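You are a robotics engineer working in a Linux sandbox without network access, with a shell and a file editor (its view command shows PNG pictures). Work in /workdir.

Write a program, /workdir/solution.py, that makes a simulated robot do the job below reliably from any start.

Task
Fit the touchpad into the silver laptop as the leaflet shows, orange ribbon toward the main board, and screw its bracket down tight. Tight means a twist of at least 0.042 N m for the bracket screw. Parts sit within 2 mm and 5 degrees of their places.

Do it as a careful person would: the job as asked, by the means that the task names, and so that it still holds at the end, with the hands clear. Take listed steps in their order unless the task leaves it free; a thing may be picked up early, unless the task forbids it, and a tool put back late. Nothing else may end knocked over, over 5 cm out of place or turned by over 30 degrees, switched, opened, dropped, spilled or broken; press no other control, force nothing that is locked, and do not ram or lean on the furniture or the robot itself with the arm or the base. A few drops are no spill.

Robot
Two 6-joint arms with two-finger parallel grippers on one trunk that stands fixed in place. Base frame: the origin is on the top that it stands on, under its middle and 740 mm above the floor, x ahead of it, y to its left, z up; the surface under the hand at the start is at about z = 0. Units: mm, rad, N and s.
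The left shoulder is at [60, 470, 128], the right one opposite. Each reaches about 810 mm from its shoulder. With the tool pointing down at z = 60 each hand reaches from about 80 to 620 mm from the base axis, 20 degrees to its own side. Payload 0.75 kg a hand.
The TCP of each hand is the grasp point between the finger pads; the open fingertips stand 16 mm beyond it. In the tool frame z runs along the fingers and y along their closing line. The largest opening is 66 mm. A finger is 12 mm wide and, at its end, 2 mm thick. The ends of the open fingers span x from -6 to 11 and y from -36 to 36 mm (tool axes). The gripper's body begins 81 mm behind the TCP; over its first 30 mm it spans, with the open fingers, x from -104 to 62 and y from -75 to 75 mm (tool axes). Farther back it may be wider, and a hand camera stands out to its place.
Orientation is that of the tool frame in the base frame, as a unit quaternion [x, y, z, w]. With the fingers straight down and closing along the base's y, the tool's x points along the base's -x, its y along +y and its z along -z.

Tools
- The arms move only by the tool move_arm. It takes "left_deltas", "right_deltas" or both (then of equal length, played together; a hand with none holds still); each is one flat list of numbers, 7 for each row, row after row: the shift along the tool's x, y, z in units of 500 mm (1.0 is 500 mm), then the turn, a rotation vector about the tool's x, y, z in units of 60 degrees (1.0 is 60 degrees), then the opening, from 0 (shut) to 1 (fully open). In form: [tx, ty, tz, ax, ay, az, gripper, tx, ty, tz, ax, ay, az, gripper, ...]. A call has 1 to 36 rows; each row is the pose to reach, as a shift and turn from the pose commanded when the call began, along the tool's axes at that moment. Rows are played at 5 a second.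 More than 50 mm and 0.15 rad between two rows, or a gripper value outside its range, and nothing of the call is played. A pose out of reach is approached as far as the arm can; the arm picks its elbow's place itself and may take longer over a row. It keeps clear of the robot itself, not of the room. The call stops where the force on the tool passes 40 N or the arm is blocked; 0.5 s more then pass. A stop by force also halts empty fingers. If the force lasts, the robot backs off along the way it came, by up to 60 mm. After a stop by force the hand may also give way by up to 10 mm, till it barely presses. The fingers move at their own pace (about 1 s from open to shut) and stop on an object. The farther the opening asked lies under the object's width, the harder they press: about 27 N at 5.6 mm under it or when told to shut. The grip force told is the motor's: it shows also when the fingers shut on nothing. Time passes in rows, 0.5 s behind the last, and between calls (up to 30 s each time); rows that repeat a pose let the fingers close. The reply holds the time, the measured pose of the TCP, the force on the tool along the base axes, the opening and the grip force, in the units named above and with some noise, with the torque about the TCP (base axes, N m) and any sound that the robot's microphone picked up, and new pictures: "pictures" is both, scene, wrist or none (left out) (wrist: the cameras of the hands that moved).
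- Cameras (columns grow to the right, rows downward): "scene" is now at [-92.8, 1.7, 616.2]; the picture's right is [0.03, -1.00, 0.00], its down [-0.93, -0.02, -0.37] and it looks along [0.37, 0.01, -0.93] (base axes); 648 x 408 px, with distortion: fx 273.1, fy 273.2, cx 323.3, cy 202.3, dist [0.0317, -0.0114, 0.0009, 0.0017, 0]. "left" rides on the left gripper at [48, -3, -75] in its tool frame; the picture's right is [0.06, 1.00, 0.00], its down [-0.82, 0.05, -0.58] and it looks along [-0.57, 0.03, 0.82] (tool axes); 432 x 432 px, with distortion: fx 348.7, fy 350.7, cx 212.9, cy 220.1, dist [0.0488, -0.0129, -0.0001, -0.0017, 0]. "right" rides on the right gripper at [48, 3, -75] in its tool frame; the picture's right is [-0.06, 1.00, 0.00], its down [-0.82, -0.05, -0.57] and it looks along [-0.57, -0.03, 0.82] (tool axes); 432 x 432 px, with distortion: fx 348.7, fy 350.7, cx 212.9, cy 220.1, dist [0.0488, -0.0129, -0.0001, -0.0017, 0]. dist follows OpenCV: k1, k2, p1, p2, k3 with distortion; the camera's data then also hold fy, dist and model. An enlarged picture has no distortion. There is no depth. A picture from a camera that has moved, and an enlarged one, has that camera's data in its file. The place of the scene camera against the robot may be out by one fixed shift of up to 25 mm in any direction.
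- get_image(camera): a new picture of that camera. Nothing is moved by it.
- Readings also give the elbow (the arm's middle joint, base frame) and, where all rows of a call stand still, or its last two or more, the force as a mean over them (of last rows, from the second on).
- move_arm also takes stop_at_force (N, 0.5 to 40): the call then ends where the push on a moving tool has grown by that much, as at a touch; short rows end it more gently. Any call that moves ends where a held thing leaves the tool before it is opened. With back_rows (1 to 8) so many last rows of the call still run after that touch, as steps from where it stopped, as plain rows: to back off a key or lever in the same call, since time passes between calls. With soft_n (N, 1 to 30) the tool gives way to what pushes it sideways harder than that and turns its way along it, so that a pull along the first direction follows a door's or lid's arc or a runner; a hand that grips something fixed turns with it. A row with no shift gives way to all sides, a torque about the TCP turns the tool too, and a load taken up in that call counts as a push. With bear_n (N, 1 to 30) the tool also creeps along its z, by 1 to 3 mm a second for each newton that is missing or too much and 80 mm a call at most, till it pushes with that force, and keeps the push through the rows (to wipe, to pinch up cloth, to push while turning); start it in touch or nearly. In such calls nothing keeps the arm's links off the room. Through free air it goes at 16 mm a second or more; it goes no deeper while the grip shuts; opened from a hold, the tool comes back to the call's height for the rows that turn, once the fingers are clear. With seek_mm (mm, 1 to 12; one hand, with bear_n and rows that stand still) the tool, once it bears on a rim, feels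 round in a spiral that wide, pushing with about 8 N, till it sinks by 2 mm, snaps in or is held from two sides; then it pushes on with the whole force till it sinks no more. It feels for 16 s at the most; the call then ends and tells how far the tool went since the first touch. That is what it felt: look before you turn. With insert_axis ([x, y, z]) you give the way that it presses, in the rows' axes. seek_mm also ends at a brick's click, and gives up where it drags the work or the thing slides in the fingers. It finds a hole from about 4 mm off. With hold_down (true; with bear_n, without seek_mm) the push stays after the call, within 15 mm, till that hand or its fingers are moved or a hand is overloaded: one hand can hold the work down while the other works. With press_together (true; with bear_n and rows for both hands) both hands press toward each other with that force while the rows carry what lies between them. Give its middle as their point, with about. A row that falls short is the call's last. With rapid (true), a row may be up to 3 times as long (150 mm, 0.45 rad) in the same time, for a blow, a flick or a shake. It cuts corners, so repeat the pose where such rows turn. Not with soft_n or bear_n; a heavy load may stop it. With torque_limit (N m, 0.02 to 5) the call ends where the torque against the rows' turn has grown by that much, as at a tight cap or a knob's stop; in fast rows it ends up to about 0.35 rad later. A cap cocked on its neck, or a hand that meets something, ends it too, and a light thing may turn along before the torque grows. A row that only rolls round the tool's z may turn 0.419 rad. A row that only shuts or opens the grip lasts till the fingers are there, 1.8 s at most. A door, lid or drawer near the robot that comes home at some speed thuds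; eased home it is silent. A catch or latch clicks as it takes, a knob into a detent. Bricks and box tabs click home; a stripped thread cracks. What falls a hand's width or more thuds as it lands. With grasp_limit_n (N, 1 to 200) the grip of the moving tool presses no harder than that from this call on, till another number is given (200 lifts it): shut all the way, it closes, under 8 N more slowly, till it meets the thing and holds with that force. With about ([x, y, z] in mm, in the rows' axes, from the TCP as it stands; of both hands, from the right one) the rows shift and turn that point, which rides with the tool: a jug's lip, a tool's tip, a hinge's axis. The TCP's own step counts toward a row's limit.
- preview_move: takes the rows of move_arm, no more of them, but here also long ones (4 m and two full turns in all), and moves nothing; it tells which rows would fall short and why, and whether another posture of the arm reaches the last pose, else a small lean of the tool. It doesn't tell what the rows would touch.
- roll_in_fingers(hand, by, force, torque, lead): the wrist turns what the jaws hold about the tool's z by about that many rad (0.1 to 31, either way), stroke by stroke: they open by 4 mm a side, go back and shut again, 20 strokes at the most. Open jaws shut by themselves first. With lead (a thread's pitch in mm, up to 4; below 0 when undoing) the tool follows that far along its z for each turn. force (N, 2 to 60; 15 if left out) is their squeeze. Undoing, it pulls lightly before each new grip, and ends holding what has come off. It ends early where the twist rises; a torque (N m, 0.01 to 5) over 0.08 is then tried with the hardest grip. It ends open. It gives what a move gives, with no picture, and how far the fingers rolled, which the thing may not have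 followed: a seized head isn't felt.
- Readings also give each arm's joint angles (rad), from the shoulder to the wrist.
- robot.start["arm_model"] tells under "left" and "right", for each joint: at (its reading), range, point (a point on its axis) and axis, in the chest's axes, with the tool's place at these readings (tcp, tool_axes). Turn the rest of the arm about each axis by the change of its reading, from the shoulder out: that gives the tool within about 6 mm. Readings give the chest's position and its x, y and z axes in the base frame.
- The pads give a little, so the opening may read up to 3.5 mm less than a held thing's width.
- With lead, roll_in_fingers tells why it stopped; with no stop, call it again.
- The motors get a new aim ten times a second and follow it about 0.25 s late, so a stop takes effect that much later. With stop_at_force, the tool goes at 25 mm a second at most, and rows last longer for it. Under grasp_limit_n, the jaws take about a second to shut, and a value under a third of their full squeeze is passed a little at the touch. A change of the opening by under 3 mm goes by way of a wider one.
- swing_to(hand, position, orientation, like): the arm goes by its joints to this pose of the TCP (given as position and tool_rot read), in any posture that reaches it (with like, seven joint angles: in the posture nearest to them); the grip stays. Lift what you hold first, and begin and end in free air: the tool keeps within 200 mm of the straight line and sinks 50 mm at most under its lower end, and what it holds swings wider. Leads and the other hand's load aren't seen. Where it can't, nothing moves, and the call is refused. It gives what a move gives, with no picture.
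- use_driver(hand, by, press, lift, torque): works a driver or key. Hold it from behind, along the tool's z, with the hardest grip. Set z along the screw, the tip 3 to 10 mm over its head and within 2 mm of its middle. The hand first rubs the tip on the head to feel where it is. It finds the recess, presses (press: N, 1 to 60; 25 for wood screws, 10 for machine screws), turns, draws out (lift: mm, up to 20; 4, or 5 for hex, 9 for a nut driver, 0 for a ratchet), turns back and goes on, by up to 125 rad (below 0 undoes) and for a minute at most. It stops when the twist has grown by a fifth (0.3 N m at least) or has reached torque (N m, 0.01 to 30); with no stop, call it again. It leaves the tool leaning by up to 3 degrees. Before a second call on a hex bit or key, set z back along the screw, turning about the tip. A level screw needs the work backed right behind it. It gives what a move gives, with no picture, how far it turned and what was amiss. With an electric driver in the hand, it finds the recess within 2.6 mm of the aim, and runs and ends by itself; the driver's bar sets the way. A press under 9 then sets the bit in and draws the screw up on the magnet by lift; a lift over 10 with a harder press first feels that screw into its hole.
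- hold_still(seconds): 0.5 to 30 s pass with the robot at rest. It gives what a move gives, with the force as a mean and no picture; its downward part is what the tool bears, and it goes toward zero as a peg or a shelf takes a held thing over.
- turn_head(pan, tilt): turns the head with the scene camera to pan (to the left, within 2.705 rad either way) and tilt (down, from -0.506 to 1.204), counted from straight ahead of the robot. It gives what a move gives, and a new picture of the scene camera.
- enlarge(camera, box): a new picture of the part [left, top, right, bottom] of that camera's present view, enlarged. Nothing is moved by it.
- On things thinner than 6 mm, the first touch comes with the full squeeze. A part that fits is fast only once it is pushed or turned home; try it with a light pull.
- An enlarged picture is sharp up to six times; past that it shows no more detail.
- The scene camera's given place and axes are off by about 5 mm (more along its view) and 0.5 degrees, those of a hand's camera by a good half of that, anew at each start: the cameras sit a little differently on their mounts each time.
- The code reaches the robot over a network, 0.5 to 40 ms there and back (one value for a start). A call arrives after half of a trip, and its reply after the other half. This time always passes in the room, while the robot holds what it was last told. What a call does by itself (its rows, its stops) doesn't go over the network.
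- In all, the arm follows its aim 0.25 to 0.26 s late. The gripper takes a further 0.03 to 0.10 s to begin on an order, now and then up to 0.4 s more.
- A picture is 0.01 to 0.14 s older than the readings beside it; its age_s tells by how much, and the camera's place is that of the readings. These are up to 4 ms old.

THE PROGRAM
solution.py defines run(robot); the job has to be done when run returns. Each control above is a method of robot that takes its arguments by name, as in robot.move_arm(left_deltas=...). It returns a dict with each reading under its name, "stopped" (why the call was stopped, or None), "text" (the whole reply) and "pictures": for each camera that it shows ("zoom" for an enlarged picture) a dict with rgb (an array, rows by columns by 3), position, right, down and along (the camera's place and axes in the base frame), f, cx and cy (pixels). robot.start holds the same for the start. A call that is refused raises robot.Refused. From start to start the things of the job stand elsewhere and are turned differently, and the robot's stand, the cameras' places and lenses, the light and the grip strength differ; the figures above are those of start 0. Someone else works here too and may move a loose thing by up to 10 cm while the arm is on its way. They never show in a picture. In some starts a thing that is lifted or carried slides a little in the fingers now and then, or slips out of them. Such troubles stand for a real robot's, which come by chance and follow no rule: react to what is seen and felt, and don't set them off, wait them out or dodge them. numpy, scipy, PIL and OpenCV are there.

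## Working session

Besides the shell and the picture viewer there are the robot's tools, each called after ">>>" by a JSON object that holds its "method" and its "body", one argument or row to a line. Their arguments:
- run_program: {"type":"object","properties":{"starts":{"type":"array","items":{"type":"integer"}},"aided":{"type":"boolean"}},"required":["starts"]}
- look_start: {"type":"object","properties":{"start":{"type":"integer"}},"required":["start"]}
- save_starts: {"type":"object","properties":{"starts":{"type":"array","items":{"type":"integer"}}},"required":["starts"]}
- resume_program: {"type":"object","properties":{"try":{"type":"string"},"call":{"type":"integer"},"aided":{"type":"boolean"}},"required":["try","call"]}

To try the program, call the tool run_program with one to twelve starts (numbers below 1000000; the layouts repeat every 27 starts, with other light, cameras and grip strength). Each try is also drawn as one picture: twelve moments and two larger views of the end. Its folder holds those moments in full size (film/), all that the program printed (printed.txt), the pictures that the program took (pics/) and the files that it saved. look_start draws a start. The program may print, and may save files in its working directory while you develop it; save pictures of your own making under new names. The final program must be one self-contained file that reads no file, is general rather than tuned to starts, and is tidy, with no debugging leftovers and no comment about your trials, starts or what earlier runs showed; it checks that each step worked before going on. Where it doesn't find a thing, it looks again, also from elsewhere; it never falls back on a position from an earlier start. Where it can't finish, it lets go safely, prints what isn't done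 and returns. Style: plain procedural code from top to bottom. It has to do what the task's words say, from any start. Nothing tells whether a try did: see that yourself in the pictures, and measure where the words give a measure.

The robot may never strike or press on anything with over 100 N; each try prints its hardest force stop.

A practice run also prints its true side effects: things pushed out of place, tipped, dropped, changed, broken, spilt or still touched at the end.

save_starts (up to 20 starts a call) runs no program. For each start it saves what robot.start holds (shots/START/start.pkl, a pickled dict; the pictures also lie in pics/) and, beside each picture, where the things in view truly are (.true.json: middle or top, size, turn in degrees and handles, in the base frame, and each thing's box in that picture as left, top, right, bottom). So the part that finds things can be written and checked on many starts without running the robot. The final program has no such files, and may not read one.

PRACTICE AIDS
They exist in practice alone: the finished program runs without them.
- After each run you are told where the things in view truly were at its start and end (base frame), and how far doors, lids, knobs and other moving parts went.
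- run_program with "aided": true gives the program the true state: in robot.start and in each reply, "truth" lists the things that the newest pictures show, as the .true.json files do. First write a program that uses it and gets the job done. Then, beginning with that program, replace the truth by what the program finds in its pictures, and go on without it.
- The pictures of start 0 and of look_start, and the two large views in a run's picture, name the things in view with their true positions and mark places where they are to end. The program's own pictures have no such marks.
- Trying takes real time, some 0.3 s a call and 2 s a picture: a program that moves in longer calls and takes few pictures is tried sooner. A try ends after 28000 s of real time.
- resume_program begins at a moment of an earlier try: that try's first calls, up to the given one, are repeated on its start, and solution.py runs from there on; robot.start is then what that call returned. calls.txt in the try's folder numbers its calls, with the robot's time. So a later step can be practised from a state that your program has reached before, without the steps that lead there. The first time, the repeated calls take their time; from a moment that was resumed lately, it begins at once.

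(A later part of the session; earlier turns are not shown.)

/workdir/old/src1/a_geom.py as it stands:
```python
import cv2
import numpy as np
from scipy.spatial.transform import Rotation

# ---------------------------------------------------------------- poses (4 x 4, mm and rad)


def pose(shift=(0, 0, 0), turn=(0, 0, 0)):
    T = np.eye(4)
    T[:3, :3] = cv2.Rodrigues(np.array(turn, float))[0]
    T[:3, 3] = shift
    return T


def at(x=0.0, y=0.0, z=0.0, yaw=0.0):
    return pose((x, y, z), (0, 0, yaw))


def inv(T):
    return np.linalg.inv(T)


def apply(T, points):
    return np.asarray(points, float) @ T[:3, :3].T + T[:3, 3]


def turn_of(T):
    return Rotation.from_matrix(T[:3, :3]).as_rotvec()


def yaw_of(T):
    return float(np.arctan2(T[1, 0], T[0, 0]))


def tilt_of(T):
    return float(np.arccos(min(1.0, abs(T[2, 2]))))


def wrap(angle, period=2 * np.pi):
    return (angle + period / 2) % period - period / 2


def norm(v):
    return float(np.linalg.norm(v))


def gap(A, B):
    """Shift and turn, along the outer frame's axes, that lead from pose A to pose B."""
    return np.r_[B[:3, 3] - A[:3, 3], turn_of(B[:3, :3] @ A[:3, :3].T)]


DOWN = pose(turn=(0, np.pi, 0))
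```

View /tmp/a.png

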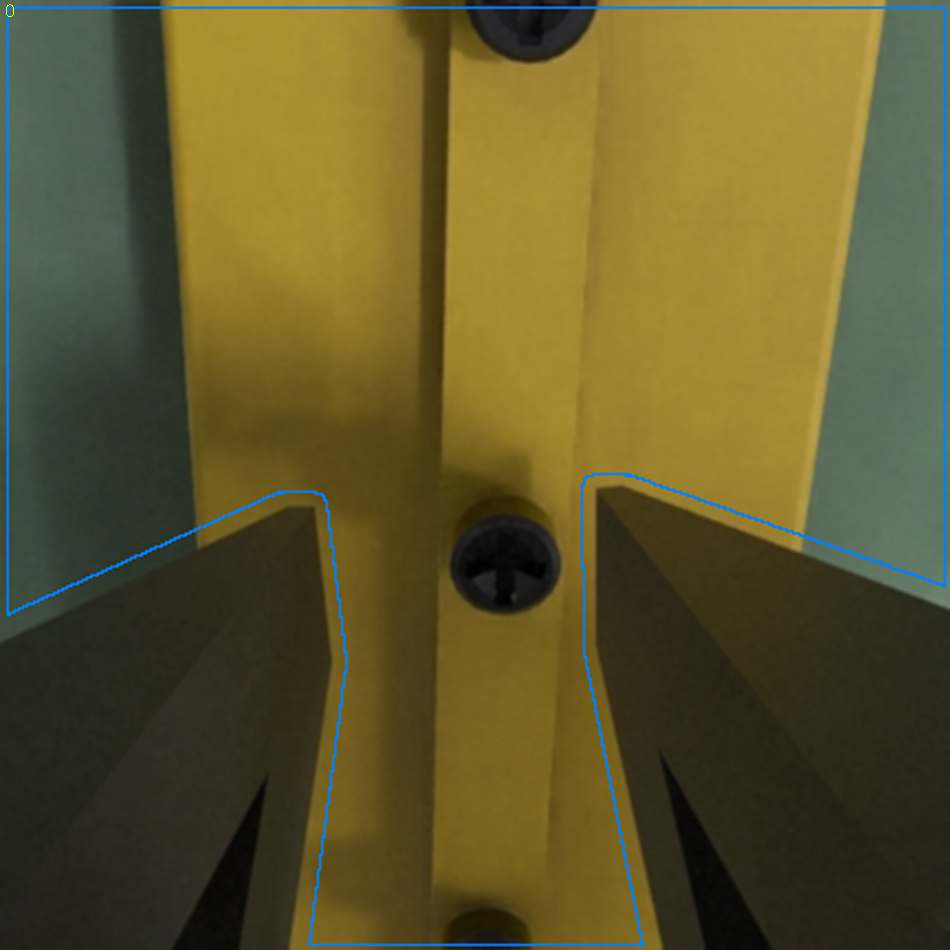

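```bash
cd /workdir; ls; ls src; wc -l src/*; cat build.sh d.sh v.sh; cat src/a_geom.py src/d_motion.py
```

```text
__pycache__
build.sh
d.sh
old
pics
runs
shots
solution.py
src
start0
tools
v.sh
a_geom.py
b_vision.py
c_kin.py
d_motion.py
e_shapes.py
f_look.py
g_find.py
h_travel.py
i_parts.py
j_screws.py
k_driver.py
kin.py
w_run.py
x0.py
x_dbg.py
x_exp.py
   75 src/a_geom.py
  216 src/b_vision.py
   37 src/c_kin.py
  228 src/d_motion.py
  107 src/e_shapes.py
  117 src/f_look.py
   37 src/g_find.py
   98 src/h_travel.py
   59 src/i_parts.py
   81 src/j_screws.py
  111 src/k_driver.py
   26 src/kin.py
   60 src/w_run.py
   46 src/x0.py
   32 src/x_dbg.py
    5 src/x_exp.py
 1335 total
#!/bin/bash
# build.sh [extra.py]: debugging build
cd /workdir; cat src/[a-w]_*.py src/x_dbg.py src/x_exp.py $1 > solution.py; python3 -m py_compile solution.py
#!/bin/bash
# d.sh RUN FROMCALL WIDTH [TOCALL]
awk -v n=${2:-0} -v m=${4:-99999} '{x=substr($1,2)+0} x>=n && x<=m' /workdir/runs/$1/dbg.txt | grep -v '   after\| tile ' | sed "s/\.0\b//g; s/  */ /g; s/\[ /[/g; s/ \]/]/g; s/\b0\././g" | cut -c1-${3:-200}
#!/bin/bash
# v.sh RUN SLICE COLS
cd /workdir; python3 - <<F
from tools.vz import *
S=shots('$1'); S=${2:-S}; show(S,${3:-4},${4:-1},gamma=.7)
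F
import cv2
import numpy as np
from scipy.spatial.transform import Rotation


class Trouble(Exception):
    """A step did not work; the text tells what was seen or felt."""


def need(condition, trouble):
    if not condition:
        raise Trouble(trouble)


# ---------------------------------------------------------------- poses (4 x 4, mm and rad)


def pose(shift=(0, 0, 0), turn=(0, 0, 0)):
    T = np.eye(4)
    T[:3, :3] = cv2.Rodrigues(np.array(turn, float))[0]
    T[:3, 3] = shift
    return T


def at(x=0.0, y=0.0, z=0.0, yaw=0.0):
    return pose((x, y, z), (0, 0, yaw))


def inv(T):
    return np.linalg.inv(T)


def apply(T, points):
    return np.asarray(points, float) @ T[:3, :3].T + T[:3, 3]


def turn_of(T):
    return Rotation.from_matrix(T[:3, :3]).as_rotvec()


def yaw_of(T):
    return float(np.arctan2(T[1, 0], T[0, 0]))


def tilt_of(T):
    return float(np.arccos(min(1.0, abs(T[2, 2]))))


def wrap(angle, period=2 * np.pi):
    return (angle + period / 2) % period - period / 2


def norm(v):
    return float(np.linalg.norm(v))


def gap(A, B):
    """Shift and turn, along the outer frame's axes, that lead from pose A to pose B."""
    return np.r_[B[:3, 3] - A[:3, 3], turn_of(B[:3, :3] @ A[:3, :3].T)]


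def over(T, x=0.0, y=0.0, z=0.0, yaw=0.0, lean=0.0):
    """The pose of a hand that points down at a place given in the frame T."""
    return T @ at(x, y, z, yaw) @ pose(turn=(0, np.pi + lean, 0))


def level(T, z):
    return at(T[0, 3], T[1, 3], z, yaw_of(T))


def apart(A, B):
    """The distance between two poses as seen from above."""
    return norm((B - A)[:2, 3])


# ---------------------------------------------------------------- moving an arm
#
# An arm is a dict. Its "angles" are the joint readings, and the true angles differ from them by "offset" and by
# a sag that grows with reach. Friction makes each joint stop short of its aim: "lag" holds the middle and the
# half width of that dead band, learnt from every move, so that the aim can be set just beyond the goal.

OPEN = 66.0
FINGERTIP = 15.0
ROLL_LIMIT = 3.0


def read_pose(reply, hand):
    return pose(reply[hand + "_position"], Rotation.from_quat(reply[hand + "_tool_rot"]).as_rotvec())


def camera_pose(picture):
    return pose(picture["position"], turn_of(np.c_[picture["right"], picture["down"], picture["along"]]))


def make_arm(robot, hand):
    start = robot.start
    arm = dict(robot=robot, hand=hand, chain=read_chain(start, hand), aim=read_pose(start, hand), opening=OPEN,
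               holds=None, lens=start["pictures"][hand], offset=np.zeros(11),
               offset_spread=np.diag(np.square([0.02, 0.015, 0.015, 0.05, 0.03, 0.06, 0.01, 0.005, 20, 20, 3])),
               lag=np.array([[0, 2.5], [-5, 11], [0, 7], [8, 3], [0, 3], [0, 3]]) / 1000,
               lag_spread=np.tile(np.diag([0.005, 0.003]) ** 2, (6, 1, 1)))
    arm["read_mount"] = inv(arm["aim"]) @ camera_pose(arm["lens"])
    arm["mount"] = at(z=-FINGERTIP) @ arm["read_mount"]
    take_readings(arm, start)
    return arm


def take_readings(arm, reply):
    hand = arm["hand"]
    angles = np.array(reply[hand + "_joint angles"])[JOINTS]
    T, jacobian = forward(arm["chain"], angles)
    weight = 1 / np.repeat([0.06, 0.0012], 3)
    rows = np.vstack([jacobian * weight[:, None], np.eye(6) / 0.0006])
    wanted = np.r_[gap(T, read_pose(reply, hand)) * weight, np.zeros(6)]
    arm.update(angles=angles + np.linalg.lstsq(rows, wanted, rcond=None)[0], reply=reply,
               width=reply[hand + "_gripper_width"], force=np.array(reply[hand + "_wrist_force"]))


def offset_basis(arm, angles):
    """How the true joint angles depend on the six joint offsets and the two sags."""
    levers = -forward(arm["chain"], angles)[1][2] / 450
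    return np.c_[np.eye(6), np.diag(levers)[:, 1:3]]


def tip_at(arm, angles):
    """The true pose of the point between the fingertips, on the tool's axis."""
    true = angles + offset_basis(arm, angles) @ arm["offset"][:8]
    return pose(arm["offset"][8:]) @ forward(arm["chain"], true)[0] @ at(z=FINGERTIP)


def tip(arm):
    return tip_at(arm, arm["angles"])


def angles_for(arm, T, near):
    tool = pose(-arm["offset"][8:]) @ T @ at(z=-FINGERTIP)
    true = backward(arm["chain"], tool, near + arm["offset"][:6])
    angles = true - offset_basis(arm, true - arm["offset"][:6]) @ arm["offset"][:8]
    angles[5] = np.clip(wrap(angles[5]), -ROLL_LIMIT, ROLL_LIMIT)
    return angles


def bearing(arm, T):
    """The direction from the shoulder to a pose: the yaw that the hand has there when its wrist is not rolled."""
    x, y = T[:2, 3] - arm["chain"]["points"][0, :2]
    return float(np.arctan2(y, x))


def lose_aim(arm):
    """After a call that moved the aim by itself, takes the aim to be where the arm rests."""
    lag = 0 if "now the measured one" in arm["reply"]["text"] else arm["lag"][:, 0]
    arm["aim"] = forward(arm["chain"], arm["angles"] + lag)[0]
    arm["lag_spread"][:, 0, 0] += 0.008 ** 2


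def learn_lag(arm, before, wanted):
    lag = backward(arm["chain"], arm["aim"], arm["angles"]) - arm["angles"]
    moved = arm["angles"] - before
    drift = 0.0004 + 0.01 * min(norm(moved[:5]), 0.6)
    for j, spread in enumerate(arm["lag_spread"]):
        spread += np.diag([drift, drift / 2]) ** 2
        sliding = abs(moved[j]) > 0.002
        row = np.array([1, np.sign(moved[j] if sliding else wanted[j] - before[j])])
        surprise = lag[j] - row @ arm["lag"][j]
        if sliding or surprise * row[1] > 0:
            gain = spread @ row / (row @ spread @ row + 0.003 ** 2)
            arm["lag"][j] += gain * surprise
            spread -= np.outer(gain, row @ spread)
    arm["lag"][:, 1] = np.clip(arm["lag"][:, 1], 0.001, [0.005, 0.02, 0.016, 0.005, 0.007, 0.005])


def rows_for(arm, aims):
    """A row for each aim (a pose of the tool as the motors read it)."""
    rows, turn = [], np.zeros(3)
    for aim in aims:
        step = inv(arm["aim"]) @ aim
        short = turn_of(step)
        long = short - 2 * np.pi * short / (norm(short) + 1e-9)
        turn = long if norm(short) > 0.3 and norm(long - turn) < norm(short - turn) else short
        rows += [*(step[:3, 3] / 500), *(turn / (np.pi / 3)), np.clip(arm["opening"] / OPEN, 0, 1)]
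    return {arm["hand"] + "_deltas": [float(v) for v in rows]}


def send(arm, aims, **options):
    """Plays the aims. Tells whether all were played in full."""
    reply = arm["robot"].move_arm(**rows_for(arm, aims), **options)
    take_readings(arm, reply)
    whole = not reply["stopped"] and "out of reach" not in reply["text"]
    arm["aim"] = aims[-1]
    if not whole:
        dbg('STOP', notes(reply), tip(arm)[:3, 3], arm['force'])  # DBG
        lose_aim(arm)
    thing = arm["holds"]
    if thing and ("left the tool" in reply["text"] or arm["width"] < thing["width"] / 2):
        thing.update(pose=level(tip(arm) @ thing["held"], 10), dropped=True)
        arm["holds"] = None
        raise Trouble(f"the {thing['name']} slipped out of the fingers")
    return whole


def reaches(arm, poses):
    """Tells whether the fingertips can go through the poses, with some room toward the arm's own shoulder."""
    aims, angles = [], arm["angles"]
    for T in poses:
        inward = np.r_[arm["chain"]["points"][0, :2] - T[:2, 3], 0]
        for room in (0, 6):
            angles = angles_for(arm, pose(room * inward / norm(inward)) @ T, angles)
            aims.append(forward(arm["chain"], angles)[0])
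    return "would fall short" not in arm["robot"].preview_move(**rows_for(arm, aims))["text"]


def follow(arm, path, learn=True, **options):
    """Takes the joints through a list of angles, each aim set beyond its goal by the joint's lag."""
    before = arm["angles"]
    steps = np.diff([before, *path], axis=0)
    beyond = arm["lag"][:, 0] + arm["lag"][:, 1] * np.clip(steps * len(path) / 0.0008, -1, 1)
    whole = send(arm, [forward(arm["chain"], angles)[0] for angles in path + beyond], **options)
    if learn and whole:
        learn_lag(arm, before, path[-1])
    return whole


def line_of_poses(arm, start, goal, speed):
    """A pose for each row of a straight move at up to speed (mm/s). The wrist rolls the way that it has room."""
    roll = angles_for(arm, goal, arm["angles"])[5] - angles_for(arm, start, arm["angles"])[5]
    way = gap(start, goal @ at(yaw=-roll))
    turn = max(norm(way[3:] + roll * T[:3, 2]) for T in (start, goal))
    count = int(np.ceil(1.5 * max(norm(way[:3]) / (speed * 0.2), turn / 0.12, 0.1)))
    parts = np.arange(1, count + 1) / count
    return [pose(start[:3, 3] + part * way[:3], turn_of(pose(turn=part * way[3:]) @ start)) @ at(yaw=part * roll)
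            for part in parts ** 2 * (3 - 2 * parts)]


def move(arm, goal, speed=150.0, **options):
    """Takes the fingertips to a pose along a straight line. Tells whether nothing stopped them."""
    path = [arm["angles"]]
    for T in line_of_poses(arm, tip(arm), goal, speed):
        path.append(angles_for(arm, T, path[-1]))
    return all(follow(arm, piece, **options) for piece in np.array_split(path[1:], (len(path) + 34) // 36))


def settle(arm, goal, across=0.3, height=0.4, turn=0.012, point=(0, 0, 0), tries=25):
    """Nudges the arm until a point that rides with the fingertips rests at its goal. Tells whether it does."""
    for _ in range(tries):
        now = tip(arm)
        miss = gap(now @ pose(point), goal @ pose(point))
        if norm(miss[:2]) < across and abs(miss[2]) < height and np.abs(miss[3:]).max() < turn:
            return True
        tool, jacobian = forward(arm["chain"], arm["angles"] + arm["offset"][:6])
        jacobian[:3] += np.cross(jacobian[3:].T, tool[:3, :3] @ np.add(point, (0, 0, FINGERTIP))).T
        step = np.linalg.solve(jacobian, miss)
        step[3:] *= np.abs(step[3:]) > 0.6 * turn
        step[:3] = np.linalg.solve(jacobian[:3, :3], miss[:3] - jacobian[:3, 3:] @ step[3:])
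        if not follow(arm, [arm["angles"] + step * min(1, 0.04 / norm(step))]):
            break
    return False


def sink(arm, mouth, end, least, push, play, tries):
    """Lowers the end of the held thing (a pose in the hand) into the mouth of a hole. Tells whether it went in.

    The aim lies push below the mouth; the end must sink by least, and stay within play of the hole's axis."""
    goal = mouth @ inv(end)
    for _ in range(tries):
        settle(arm, at(z=2) @ goal, 0.45 * play, 1.0, 0.02, end[:3, 3], 12)
        move(arm, at(z=-push) @ goal, 10, learn=False)
        miss = gap(mouth, tip(arm) @ end)
        dbg('sink', miss[:3], arm['force'])  # DBG
        if norm(miss[:2]) < play and miss[2] < -least:
            return True
        move(arm, at(z=2 - miss[2]) @ tip(arm), 20, learn=False)
    return False


def grip(arm, opening):
    arm["opening"] = opening
    send(arm, [arm["aim"]] * 2)


def grab(arm, thing):
    grip(arm, 0)
    dbg('grab', thing['name'], arm['width'], gap(np.eye(4), inv(tip(arm)) @ over(thing["pose"])) * DEG)  # DBG
    if abs(arm["width"] - thing["width"]) > 1 + thing["width"] / 15:
        grip(arm, thing["width"] + 10)
        raise Trouble(f"the fingers did not get hold of the {thing['name']}")
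    thing["held"] = inv(tip(arm)) @ thing["pose"]
    thing["held"][1, 3] = 0
    arm["holds"] = thing


def release(arm):
    thing, arm["holds"] = arm["holds"], None
    thing["pose"] = tip(arm) @ thing["held"]
    grip(arm, thing["width"] + 9)


def roll(arm, angle, step=0.41, **options):
    """Rolls the wrist's last joint to an angle, by step in each row. Tells whether it got there."""
    turn = np.clip(angle - arm["angles"][5], -35 * step, 35 * step)
    count = int(abs(turn) / step) + 1
    return send(arm, [arm["aim"] @ at(yaw=turn * (k + 1) / count) for k in range(count)], **options)
```

```bash
cd /workdir; cat src/b_vision.py src/c_kin.py src/e_shapes.py
```

```text
# ---------------------------------------------------------------- finding outlines in pictures
#
# An outline is an array with one row for each edge point: its place (3), the edge's direction (3), the way out
# of the shape (3), the colour mix that is greater inside than outside (3) and the height of the wall below it.

LIGHT = np.array([1, 1, 1]) / 3
WARM = np.array([1.0, 0, -1.0])
GREEN = np.array([-1.0, 2.0, -1.0])
ANY = np.zeros(3)


def line(a, b, colour, wall=0.0, step=1.5):
    """An edge from a to b, with the inside on its left."""
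    a, b = np.array(a, float), np.array(b, float)
    count = max(1, round(norm(b - a) / step))
    along = (b - a) / norm(b - a)
    places = a + np.outer((np.arange(count) + 0.5) / count, b - a)
    return np.c_[places, np.tile(np.r_[along, along[1], -along[0], 0, colour, wall], (count, 1))]


def rectangle(x0, x1, y0, y1, z, colour, wall=0.0, cut=0.7, step=1.5):
    sides = [((x0 + cut, y0), (x1 - cut, y0)), ((x1, y0 + cut), (x1, y1 - cut)),
             ((x1 - cut, y1), (x0 + cut, y1)), ((x0, y1 - cut), (x0, y0 + cut))]
    return np.vstack([line((*a, z), (*b, z), colour, wall, step) for a, b in sides])


def circle(x, y, z, radius, colour, wall=0.0, count=24, hole=False):
    a = np.arange(count) * 2 * np.pi / count
    out = np.c_[np.cos(a), np.sin(a), 0 * a]
    along = np.c_[-np.sin(a), np.cos(a), 0 * a]
    sign = -1 if hole else 1
    return np.c_[out * radius + (x, y, z), sign * along, sign * out, np.tile(np.r_[colour, wall], (count, 1))]


def silhouette(corners, eye, colour, step=1.0):
    """The outline that a convex body shows to an eye."""
    middle = corners.mean(0)
    rays = (corners - eye) @ np.linalg.svd([middle - eye])[2].T
    hull = corners[cv2.convexHull((rays[:, 1:] / rays[:, :1]).astype(np.float32), returnPoints=False)[:, 0]]
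    outline = np.vstack([line(a, b, colour, step=step) for a, b in zip(hull, np.roll(hull, 1, 0))])
    outline[:, 6:9] = outline[:, :3] - middle
    return outline


def unhidden(outline, eye, profile):
    """The part of an outline that a round body on the z axis, given as (height, radius) pairs, leaves in sight."""
    rays = outline[:, :3] + np.linspace(0, 1, 100)[:, None, None] * (eye - outline[:, :3])
    radius = np.interp(rays[..., 2], *np.transpose(profile), left=0, right=0)
    return outline[(np.hypot(rays[..., 0], rays[..., 1]) > radius).all(0)]


def moved(outline, T):
    turned = [outline[:, k:k + 3] @ T[:3, :3].T for k in (3, 6)]
    return np.hstack([apply(T, outline[:, :3]), *turned, outline[:, 9:]])


def project(view, points):
    """Pixels and depths of points that are given in the frame in which the view has its pose."""
    local = apply(inv(view["pose"]), points)
    depth = np.maximum(local[..., 2], 1.0)
    return local[..., :2] / depth[..., None] * view["f"] + (view["cx"], view["cy"]), depth


def on_plane(view, pixel, z):
    ray = view["pose"][:3, :3] @ ((pixel[0] - view["cx"]) / view["f"], (pixel[1] - view["cy"]) / view["f"], 1)
    return view["pose"][:3, 3] + ray * (z - view["pose"][2, 3]) / ray[2]


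def sample(image, pixels, border=cv2.BORDER_REPLICATE):
    grid = np.clip(pixels, -1e4, 1e4).astype(np.float32)
    if grid.ndim == 2:
        return cv2.remap(image, grid[None], None, cv2.INTER_LINEAR, borderMode=border)[0]
    return cv2.remap(image, grid, None, cv2.INTER_LINEAR, borderMode=border)


def make_view(picture, camera):
    rgb = cv2.GaussianBlur(np.asarray(picture["rgb"], np.float32), (0, 0), 0.8)
    clear = np.zeros(rgb.shape[:2], np.uint8)
    clear[3:-3, 3:-3] = 255
    return dict(rgb=rgb, clear=clear, pose=camera, f=picture["f"], cx=picture["cx"], cy=picture["cy"])


def hide(view, corners, margin=2):
    """Marks what lies behind a convex body as not seen."""
    hull = cv2.convexHull(np.clip(project(view, corners)[0], -3e4, 3e4).round().astype(np.int32))
    cv2.fillPoly(view["clear"], [hull], 0)
    cv2.polylines(view["clear"], [hull], True, 0, 2 * int(margin) + 1)


def is_clear(view, pixels):
    return sample(view["clear"], pixels, cv2.BORDER_CONSTANT) == 255


def outward(along, out):
    normals = along[:, ::-1] * (1, -1) / (np.linalg.norm(along, axis=1)[:, None] + 1e-9)
    return normals * np.where((normals * out).sum(1) < 0, -1, 1)[:, None]


def lay_out(view, outline, T):
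    """Where an outline at pose T shows: points, pixels, outward normals, doubt (pixels) and what is in sight.

    Where the wall under an edge faces the camera, the edge may show anywhere on that wall."""
    points = outline[:, :3].copy()
    pixels = project(view, apply(T, points))[0]
    along = project(view, apply(T, points + 0.05 * outline[:, 3:6]))[0] - pixels
    out = project(view, apply(T, points + 0.05 * outline[:, 6:9]))[0] - pixels
    normals = outward(along, out)
    foot = project(view, apply(T, points - np.outer(outline[:, 12], (0, 0, 1))))[0]
    doubt = np.maximum(((foot - pixels) * normals).sum(1), 0) / 2
    points[:, 2] -= (doubt > 0) * outline[:, 12] / 2
    pixels = project(view, apply(T, points))[0]
    return points, pixels, normals, doubt, is_clear(view, pixels)


def find_edges(view, pixels, normals, colours, reach, least=0.03):
    """Looks along each normal for the step in colour; gives its distance in pixels, nan where there is none."""
    steps = np.arange(-np.ceil(reach) - 1.5, np.ceil(reach) + 1.6, 0.5)
    spots = pixels[:, None] + normals[:, None] * steps[:, None]
    side = normals[:, None, ::-1] * (1, -1)
    rgb = sum(sample(view["rgb"], spots + k * side) for k in (-1, 0, 1)) / 3
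    fall = (rgb[:, :-4] - rgb[:, 4:]) / 2
    fall = np.where(colours.any(1)[:, None], (fall * colours[:, None]).sum(2), np.sqrt((fall ** 2).mean(2)))
    steps = steps[2:-2]
    contrast = fall / (rgb.mean(2)[:, 2:-2] + 20) * is_clear(view, spots[:, 2:-2])
    peak = (fall[:, 1:-1] >= fall[:, :-2]) & (fall[:, 1:-1] > fall[:, 2:]) & (contrast[:, 1:-1] > least)
    merit = peak * np.sqrt(np.abs(contrast[:, 1:-1])) * np.exp(-0.7 * (steps[1:-1] / reach) ** 2)
    rows, best = np.arange(len(pixels)), merit.argmax(1) + 1
    a, b, c = fall[rows, best - 1], fall[rows, best], fall[rows, best + 1]
    found = steps[best] + 0.25 * (a - c) / np.minimum(a - 2 * b + c, -1e-6)
    return np.where(merit.max(1) > 0, found, np.nan)


def fit(sights, T, slack, reach=3.0, prior=None):
    """Moves a thing from pose T onto its edges in the sights (view, outline), looking up to reach (mm) away.

    slack tells how far the pose may lie from the prior, along and about its own axes (mm, rad). Gives the
    pose, the share of the points in sight that met an edge, and the pose's information matrix."""
    prior = T if prior is None else prior
    stiffness = np.diag(1 / np.square(slack))
    share, information = 0.0, stiffness
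    for shrink in (1, 0.7, 0.4, 0.2, 0.1, 0):
        matches, in_sight = [], 0
        for view, outline in sights:
            points, pixels, normals, doubt, seen = lay_out(view, outline, T)
            if seen.sum() < 3:
                continue
            scale = view["f"] / np.median(project(view, apply(T, points[seen]))[1])
            span = max(2.5, 0.15 * scale, reach * shrink * scale)
            seen &= doubt < span
            if not seen.any():
                continue
            in_sight += seen.sum()
            offset = find_edges(view, pixels[seen], normals[seen], outline[seen, 9:12], span)
            use = np.flatnonzero(seen)[np.isfinite(offset)]
            target = (pixels[use] * normals[use]).sum(1) + offset[np.isfinite(offset)]
            noise = np.hypot(max(0.35, 0.04 * scale, reach * shrink * scale / 4), doubt[use])
            matches.append((view, points[use], normals[use], target, noise))
        if sum(len(match[1]) for match in matches) < 8:
            return T, 0.0, stiffness
        for _ in range(4):
            slopes, misses = [], []
            for view, points, normals, target, noise in matches:
                M = inv(view["pose"]) @ T
                local = apply(M, points)
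                flat = local[:, :2] / local[:, 2:]
                pull = np.c_[normals, -(normals * flat).sum(1)] * view["f"] / local[:, 2:] @ M[:3, :3]
                slopes.append(np.c_[pull, np.cross(points, pull)] / noise[:, None])
                misses.append((target - ((flat * view["f"] + (view["cx"], view["cy"])) * normals).sum(1)) / noise)
            slopes, misses = np.vstack(slopes), np.concatenate(misses)
            weighted = slopes.T / (1 + (misses / 2.5) ** 2) ** 2
            information = weighted @ slopes / 4 + stiffness
            home = gap(np.eye(4), inv(T) @ prior)
            step = np.linalg.solve(information, weighted @ misses / 4 + stiffness @ home)
            T = T @ pose(step[:3], step[3:])
        share = (np.abs(misses) < 2.5).sum() / max(in_sight, 20)
    return T, float(share), information


def doubled(x, y):
    """Directions at twice their angle, so that opposite ones agree."""
    return np.stack([x * x - y * y, 2 * x * y], -1)


def search(view, outline, T, radius, yaws, cell=1.0):
    """The pose in the plane of T, within radius and at one of the yaws, where the outline matches best; its score."""
    size = int(np.hypot(*outline[:, :2].T).max() / cell * 1.15) + 3
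    half = size + int(radius / cell)
    x, y = np.meshgrid(*[np.arange(-half, half + 1) * cell] * 2)
    pixels, depth = project(view, apply(T, np.dstack([x, y, 0 * x])))
    soft = cv2.GaussianBlur(view["rgb"], (0, 0), max(0.3, 0.4 * cell * view["f"] / max(depth[half, half], 50)))
    flat = cv2.GaussianBlur(np.log(sample(soft, pixels) + 20), (0, 0), 1.5)
    clear = cv2.erode(is_clear(view, pixels).astype(np.uint8), np.ones((3, 3), np.uint8))
    dy, dx = np.gradient(flat, axis=(0, 1))
    fields = []
    for colour in np.unique(outline[:, 9:12], axis=0):
        slope = np.dstack([dx @ colour, dy @ colour]) if colour.any() else doubled(dx, dy).mean(2)
        slope *= (clear / (np.linalg.norm(slope, axis=2) + (0.04 if colour.any() else 0.04 ** 2)))[..., None]
        fields.append((colour.any(), (outline[:, 9:12] == colour).all(1), slope.astype(np.float32)))
    eye = apply(inv(T), view["pose"][:3, 3])
    best = (-np.inf, T)
    for yaw in yaws:
        rays = apply(at(yaw=yaw), [outline[:, :3] + 0.05 * way for way in (0, outline[:, 3:6], outline[:, 6:9])]) - eye
        points, along, out = (eye - rays * eye[2] / rays[..., 2:])[..., :2]
        out = outward(along - points, out - points)
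        cells = np.clip((points / cell).round().astype(int) + size, 0, 2 * size)
        score = 0
        for signed, chosen, slope in fields:
            stamp = np.zeros((2 * size + 1, 2 * size + 1, 2), np.float32)
            np.add.at(stamp, (cells[chosen, 1], cells[chosen, 0]), (-out if signed else doubled(*out.T))[chosen])
            score = score + cv2.matchTemplate(slope, stamp, cv2.TM_CCORR) / len(outline)
        _, top, _, (column, row) = cv2.minMaxLoc(score)
        if top > best[0]:
            best = (top, T @ at((column + size - half) * cell, (row + size - half) * cell, 0, yaw))
    return best[1], best[0]


# ---------------------------------------------------------------- the arms' kinematics

JOINTS = [0, 1, 3, 4, 5, 6]


def read_chain(start, hand):
    model = start["arm_model"][hand]
    chest = np.array(start["chest position"]).round()
    axes = np.array(model["axis"], float)[JOINTS]
    tool = pose(model["tcp"] + chest, turn_of(np.array(model["tool_axes"]).T))
    return dict(at=np.array(model["at"])[JOINTS], points=np.array(model["point"])[JOINTS] + chest,
                axes=axes / np.linalg.norm(axes, axis=1)[:, None], tool=tool, range=np.array(model["range"])[JOINTS])


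def forward(chain, angles):
    """The tool's pose at these joint angles, and its Jacobian."""
    T, axes, points = np.eye(4), [], []
    for axis, point, change in zip(chain["axes"], chain["points"], angles - chain["at"]):
        axes.append(T[:3, :3] @ axis)
        points.append(apply(T, point))
        joint = pose(turn=axis * change)
        joint[:3, 3] = point - joint[:3, :3] @ point
        T = T @ joint
    T = T @ chain["tool"]
    return T, np.vstack([np.cross(axes, T[:3, 3] - points).T, np.transpose(axes)])


def backward(chain, T, angles):
    for _ in range(40):
        now, jacobian = forward(chain, angles)
        step = np.linalg.lstsq(jacobian, gap(now, T), rcond=None)[0]
        angles = angles + step * min(1, 0.3 / (np.abs(step).max() + 1e-12))
        if np.abs(step).max() < 1e-5:
            break
    return angles


# ---------------------------------------------------------------- the shapes of the things
#
# Each thing's x runs along it, and its y toward the main board where it belongs in the laptop. Its origin is the
# middle of its top face; the seat's is the middle of its floor.

POSTS = [(-58, -14.05), (58, 14.05), (-58, 14.05), (58, -14.05)]
POST_TOP = 4.55
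RACK_HOLES = [32.2 * k for k in (-1.5, -0.5, 0.5, 1.5)]
RACK_TO_HEAD = 7.67
SCREW_LENGTH = 8.2
HEAD_HEIGHT = 3.8
DRIVER_LENGTH = 136.0

# Round bodies, as (height, radius) pairs.
CAP = [(-14, 8.0), (-12, 8.5), (-3, 8.5), (0, 6.0)]
HANDLE = [(-67, 9.7), (-14, 9.7)]
COLLAR = [(-86, 3.8), (-78, 6.95), (-67, 6.95)]
SHAFT = [(-136, 0.8), (-134.7, 2.15), (-86, 2.15)]
FOOT = [(-8, 33.9), (0, 33.9)]
TUBE = [(0, 12), (38, 12)]


def round_body(profile, count=32):
    return np.vstack([circle(0, 0, z, radius, ANY, count=count)[:, :3] for z, radius in profile])


def laptop_outline():
    """What stays in sight of the laptop when the parts are in: the ribbon's lead and the main board's edge."""
    return np.vstack([rectangle(-6, 6, 29.55, 58, 0.2, WARM),
                      line((-90, 58.08, 0.2), (-8, 58.08, 0.2), -LIGHT, step=3),
                      line((8, 58.08, 0.2), (90, 58.08, 0.2), -LIGHT, step=3)])


def posts_outline():
    return np.vstack([laptop_outline()] + [circle(x, y, POST_TOP, 4.15, WARM, POST_TOP) for x, y in POSTS])


def seat_outline():
    return np.vstack([posts_outline(), rectangle(-48, 48, -27, 27, 0, -LIGHT, cut=9.2)])


def pad_outline():
    board = np.vstack([rectangle(-47.5, 47.5, -26.5, 26.5, 0, GREEN, cut=2.1),
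                       rectangle(-28.55, 40.28, -21.54, 21.32, 0, LIGHT, cut=1.1),
                       rectangle(-27.69, 39.42, -20.68, 20.46, 0, -LIGHT, cut=1.1)])
    ribbon = [line((-9.1, 26, 0.2), (-9.1, 22, 0.2), WARM, step=0.7),
              line((9.1, 22, 0.2), (9.1, 26, 0.2), WARM, step=0.7),
              line((8, 26.6, 0.2), (-8, 26.6, 0.2), WARM, step=0.7),
              line((-10, 14.37, 0.2), (10, 14.37, 0.2), LIGHT, step=0.7)]
    return np.vstack([board[(np.abs(board[:, 0]) > 13) | (board[:, 1] < 0)], *ribbon])


def bracket_outline(colour):
    ends = rectangle(-64, 64, -20, 20, 0, colour, 1.2)
    windows = [circle(x, 0, 0, 9.13, colour, 1.2, 36, True) for x in (-26, 0, 26)]
    holes = [circle(x, y, 0, 2.0, colour, 1.2, 16, True) for x, y in POSTS]
    return np.vstack([ends[np.abs(ends[:, 0]) > 46], *windows, *holes])


def rack_outline(screws):
    heads = [moved(head_outline(24), at(x, 0, RACK_TO_HEAD)) for x in screws]
    return np.vstack([rectangle(-65, 65, -20, 20, 0, WARM, 10), *heads])


def head_outline(count=48):
    return circle(0, 0, -0.7, 3.27, -LIGHT, HEAD_HEIGHT - 0.7, count)


def held_head_outline():
    outline = head_outline(96)
    return outline[np.abs(outline[:, 1]) < 2.5]


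def driver_outline(eye):
    collar = unhidden(silhouette(round_body(COLLAR, 64), eye, WARM), eye, HANDLE)
    return np.vstack([silhouette(round_body(CAP, 48), eye, WARM), collar])


def stand_outline(eye):
    return unhidden(silhouette(round_body(FOOT, 64), eye, -LIGHT, 3), eye, TUBE + [(136, 12)])


def finger_outline(width):
    """The edges of both fingers, about the point between their tips."""
    edges = [((8.52, -0.14, -0.11), (-1.2, -0.14, -0.03), (0, -1, 0.3)),
             ((-1.55, -0.14, -0.03), (-11.73, 2.6, -30), (-1, -1, 0)),
             ((8.52, -0.14, -0.11), (8.52, 1.43, -0.11), (1, 0, 0)),
             ((8.52, 1.43, -0.11), (12.47, 10.39, -20), (1, 0, 0))]
    finger = []
    for a, b, out in edges:
        finger.append(line(a, b, -LIGHT, step=0.7))
        finger[-1][:, 6:9] = out
    finger = np.vstack(finger)
    finger[:, 1] += width / 2
    return np.vstack([finger, finger * np.r_[np.tile((1, -1, 1), 3), np.ones(4)]])


def finger_body(width, side):
    corners = np.array([(-1.6, -0.2, 0), (8.6, -0.2, 0), (8.6, 1.5, 0), (-1.6, 1.5, 0),
                        (-27, 6, -75), (24, 6, -75), (24, 36, -75), (-27, 36, -75)])
    return (corners + (0, width / 2, 0)) * (1, side, 1)


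def box(x, y, z0, z1):
    return np.array([(i * x, j * y, z) for i in (-1, 1) for j in (-1, 1) for z in (z0, z1)], float)
```

```bash
cd /workdir; cat src/f_look.py src/g_find.py
```

```text
# ---------------------------------------------------------------- looking with a hand's camera

FREE = [30, 30, 30, 0.15, 0.15, 0.3]
LEVEL = [30, 30, 0.3, 0.004, 0.004, 0.3]
UPRIGHT = [30, 30, 5, 0.015, 0.015, 0.001]
FROM_AFAR = [60, 60, 40, 0.01, 0.01, 0.3]


def zoom_box(lens, camera, points, margin=6.0):
    """The part of a camera's picture that holds the points, with the picture's proportions."""
    size = np.array(lens["rgb"].shape[1::-1], float)
    if points is None:
        return [0, 0, int(size[0]), int(size[1])]
    pixels = project(dict(lens, pose=camera), points)[0]
    low, high = np.clip(pixels.min(0) - margin, 0, size), np.clip(pixels.max(0) + margin, 0, size)
    span = size * np.clip(((high - low) / size).max(), 1 / 6, 1)
    corner = np.clip((low + high - span) / 2, 0, size - span)
    return [int(round(v)) for v in (*corner, *(corner + span))]


def eye(arm):
    return tip(arm) @ arm["mount"]


def look(arm, points=None, fingers=False):
    """A view from the hand, enlarged round the points. The fingers are masked out unless they are asked for."""
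    reply = arm["robot"].enlarge(camera=arm["hand"], box=zoom_box(arm["lens"], eye(arm), points))
    picture = reply["pictures"]["zoom"]
    arm["angles"] = backward(arm["chain"], camera_pose(picture) @ inv(arm["read_mount"]), arm["angles"])
    view = make_view(picture, eye(arm))
    for side in () if fingers else (-1, 1):
        hide(view, apply(tip(arm), finger_body(arm["width"], side)), 1 + view["f"] / 250)
    return view


def find_fingers(arm):
    """Corrects the camera's place on the hand from where it sees the fingertips. Tells whether it saw them."""
    view, outline, here = look(arm, fingers=True), finger_outline(arm["width"]), tip(arm)
    T, score = max((search(view, outline, here @ at(z=z), 9, [0], 0.3) for z in range(-8, 9, 2)),
                   key=lambda found: found[1])
    T, share, _ = fit([(view, outline)], T, [3, 3, 3, 0.005, 0.005, 0.005], 1.5, here)
    dbg('fingers', score, share, gap(np.eye(4), inv(here) @ T) * DEG); shot('fingers', view, [(outline, T)])  # DBG
    if share > 0.8:
        arm["mount"] = inv(T) @ view["pose"]
    return share > 0.8


def correct(arm, seen, known, information, loose):
    """Corrects the arm's offsets so that a thing that was seen at one pose lies at its known one.

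    Of a loose thing only the height is known, and that it lies level. Gives the change of the hand's pose."""
    before = tip(arm)
    tool, jacobian = forward(arm["chain"], arm["angles"] + arm["offset"][:6])
    jacobian[:3] += np.cross(jacobian[3:].T, seen[:3, 3] - tool[:3, 3]).T
    slope = np.c_[jacobian @ offset_basis(arm, arm["angles"]), np.eye(6)[:, :3]]
    axes = np.kron(np.eye(2), seen[:3, :3])
    noise = axes @ inv(information) @ axes.T + np.diag(np.square([0.2, 0.2, 0.2, 0.002, 0.002, 0.002]))
    noise += loose * np.diag([1e6, 1e6, 0.1, 0, 0, 10])
    spread = arm["offset_spread"] + np.diag(np.square([0.0005] * 8 + [0.1] * 3))
    gain = spread @ slope.T @ inv(slope @ spread @ slope.T + noise)
    arm["offset"] = arm["offset"] + gain @ gap(seen, known)
    arm["offset_spread"] = spread - gain @ slope @ spread
    return tip(arm) @ inv(before)


def outline_in(view, thing, T):
    """A thing's outline; that of a round thing depends on where it is seen from."""
    outline = thing["outline"]
    return outline(apply(inv(T), view["pose"][:3, 3])) if callable(outline) else outline


def yaws_within(turn, step):
    return np.linspace(-turn, turn, 2 * round(turn / step) + 1)


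def locate(thing, view, radius=0.0, turn=0.0, slack=None, heights=(0,)):
    """Finds a thing in a view, within a radius and turn of its pose. Keeps the new pose and tells if it is there."""
    T, score = thing["pose"], 1.0
    if radius:
        yaws, cell = yaws_within(min(turn, thing["turn"]), 0.07), thing["cell"] * np.interp(radius, (8, 60), (1, 2))
        T, score = max((search(view, outline_in(view, thing, T), at(z=z) @ T, radius, yaws, cell) for z in heights),
                       key=lambda found: found[1])
    prior = T
    for reach in (5, 2):
        sights = [(view, outline_in(view, thing, T))]
        T, share, information = fit(sights, T, slack or thing["slack"], reach * thing["cell"], prior)
    dbg('locate', thing['name'], score, share, gap(thing['pose'], T) * DEG, '@', T[:3, 3]); shot(thing['name'], view, [(sights[0][1], T)])  # DBG
    if share < 0.6 or (radius > 10 and score < 0.12):
        return False
    thing.update(pose=T, information=information)
    return True


def locate_in_hand(arm, view, radius=0.0, slack=None):
    """Measures anew how the held thing lies in the fingers. Tells whether it was seen."""
    thing = arm["holds"]
    thing["pose"] = tip(arm) @ thing["held"]
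    seen = locate(thing, view, slack=slack) or (radius and locate(thing, view, radius, slack=slack))
    thing["held"] = inv(tip(arm)) @ thing["pose"]
    return seen


def sight(arm, thing, view, radius=4.0, turn=0.0, loose=True):
    """Locates a thing that lies level at a known height, and corrects the arm's offsets by it."""
    known = thing["pose"]
    if not locate(thing, view, radius, turn, FREE):
        return False
    for _ in range(1 if loose else 2):
        seen = thing["pose"]
        change = correct(arm, seen, level(seen, thing["z"]) if loose else known, thing["information"], loose)
        view["pose"], thing["pose"] = change @ view["pose"], change @ seen
    T = fit([(view, thing["outline"])], thing["pose"], LEVEL, 1, level(thing["pose"], thing["z"]))[0]
    dbg('   after', gap(thing['pose'], T) * DEG, arm['offset'][:8] * 57.3, arm['offset'][8:])  # DBG
    thing["pose"] = level(T, thing["z"]) if loose else known
    return True


# ---------------------------------------------------------------- finding things on the table


def make_thing(name, outline, z, side, turn=np.pi, cell=1.0, slack=FREE):
    """A thing whose origin stands z above the table and that looks the same after twice the turn.

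    Until it is found, its pose only tells on which side of the table the search begins."""
    return dict(name=name, outline=outline, z=z, pose=at(170, 300 * side, z), turn=turn, cell=cell, slack=slack)


def scene_view(robot, head, points):
    picture = robot.enlarge(camera="scene", box=zoom_box(head, camera_pose(head), points))["pictures"]["zoom"]
    return make_view(picture, camera_pose(picture))


def survey(robot, thing):
    """Searches the table tile by tile with the head's camera. Gives a close view of the thing, or None."""
    tiles = [at(x, y, thing["z"]) for x in (90, 310) for y in (-480, -240, 0, 240, 480)]
    tiles.sort(key=lambda tile: apart(tile, thing["pose"]))
    for pan in (0, 0.5, -0.5):
        head = robot.turn_head(pan=pan, tilt=1.2)["pictures"]["scene"]
        for tile in tiles:
            view = scene_view(robot, head, apply(tile, box(190, 190, 0, 0)))
            T, score = search(view, outline_in(view, thing, tile), tile, 130, yaws_within(thing["turn"], 0.09), 2.0)
            dbg('tile', thing['name'], tile[:2, 3], score, T[:2, 3], yaw_of(T) * 57.3); shot('tile ' + thing['name'], view, [(outline_in(view, thing, T), T)])  # DBG
            if score < 0.25:
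                continue
            if thing["turn"] < np.pi and np.sin(yaw_of(T)) > 0:
                T = T @ at(yaw=np.pi)
            view = scene_view(robot, head, apply(T, 1.2 * outline_in(view, thing, T)[:, :3]))
            found = dict(thing, pose=T)
            if locate(found, view, 12, 0.1, FROM_AFAR):
                thing.update(pose=level(found["pose"], thing["z"]), seen=found["pose"])
                return view
    return None
```

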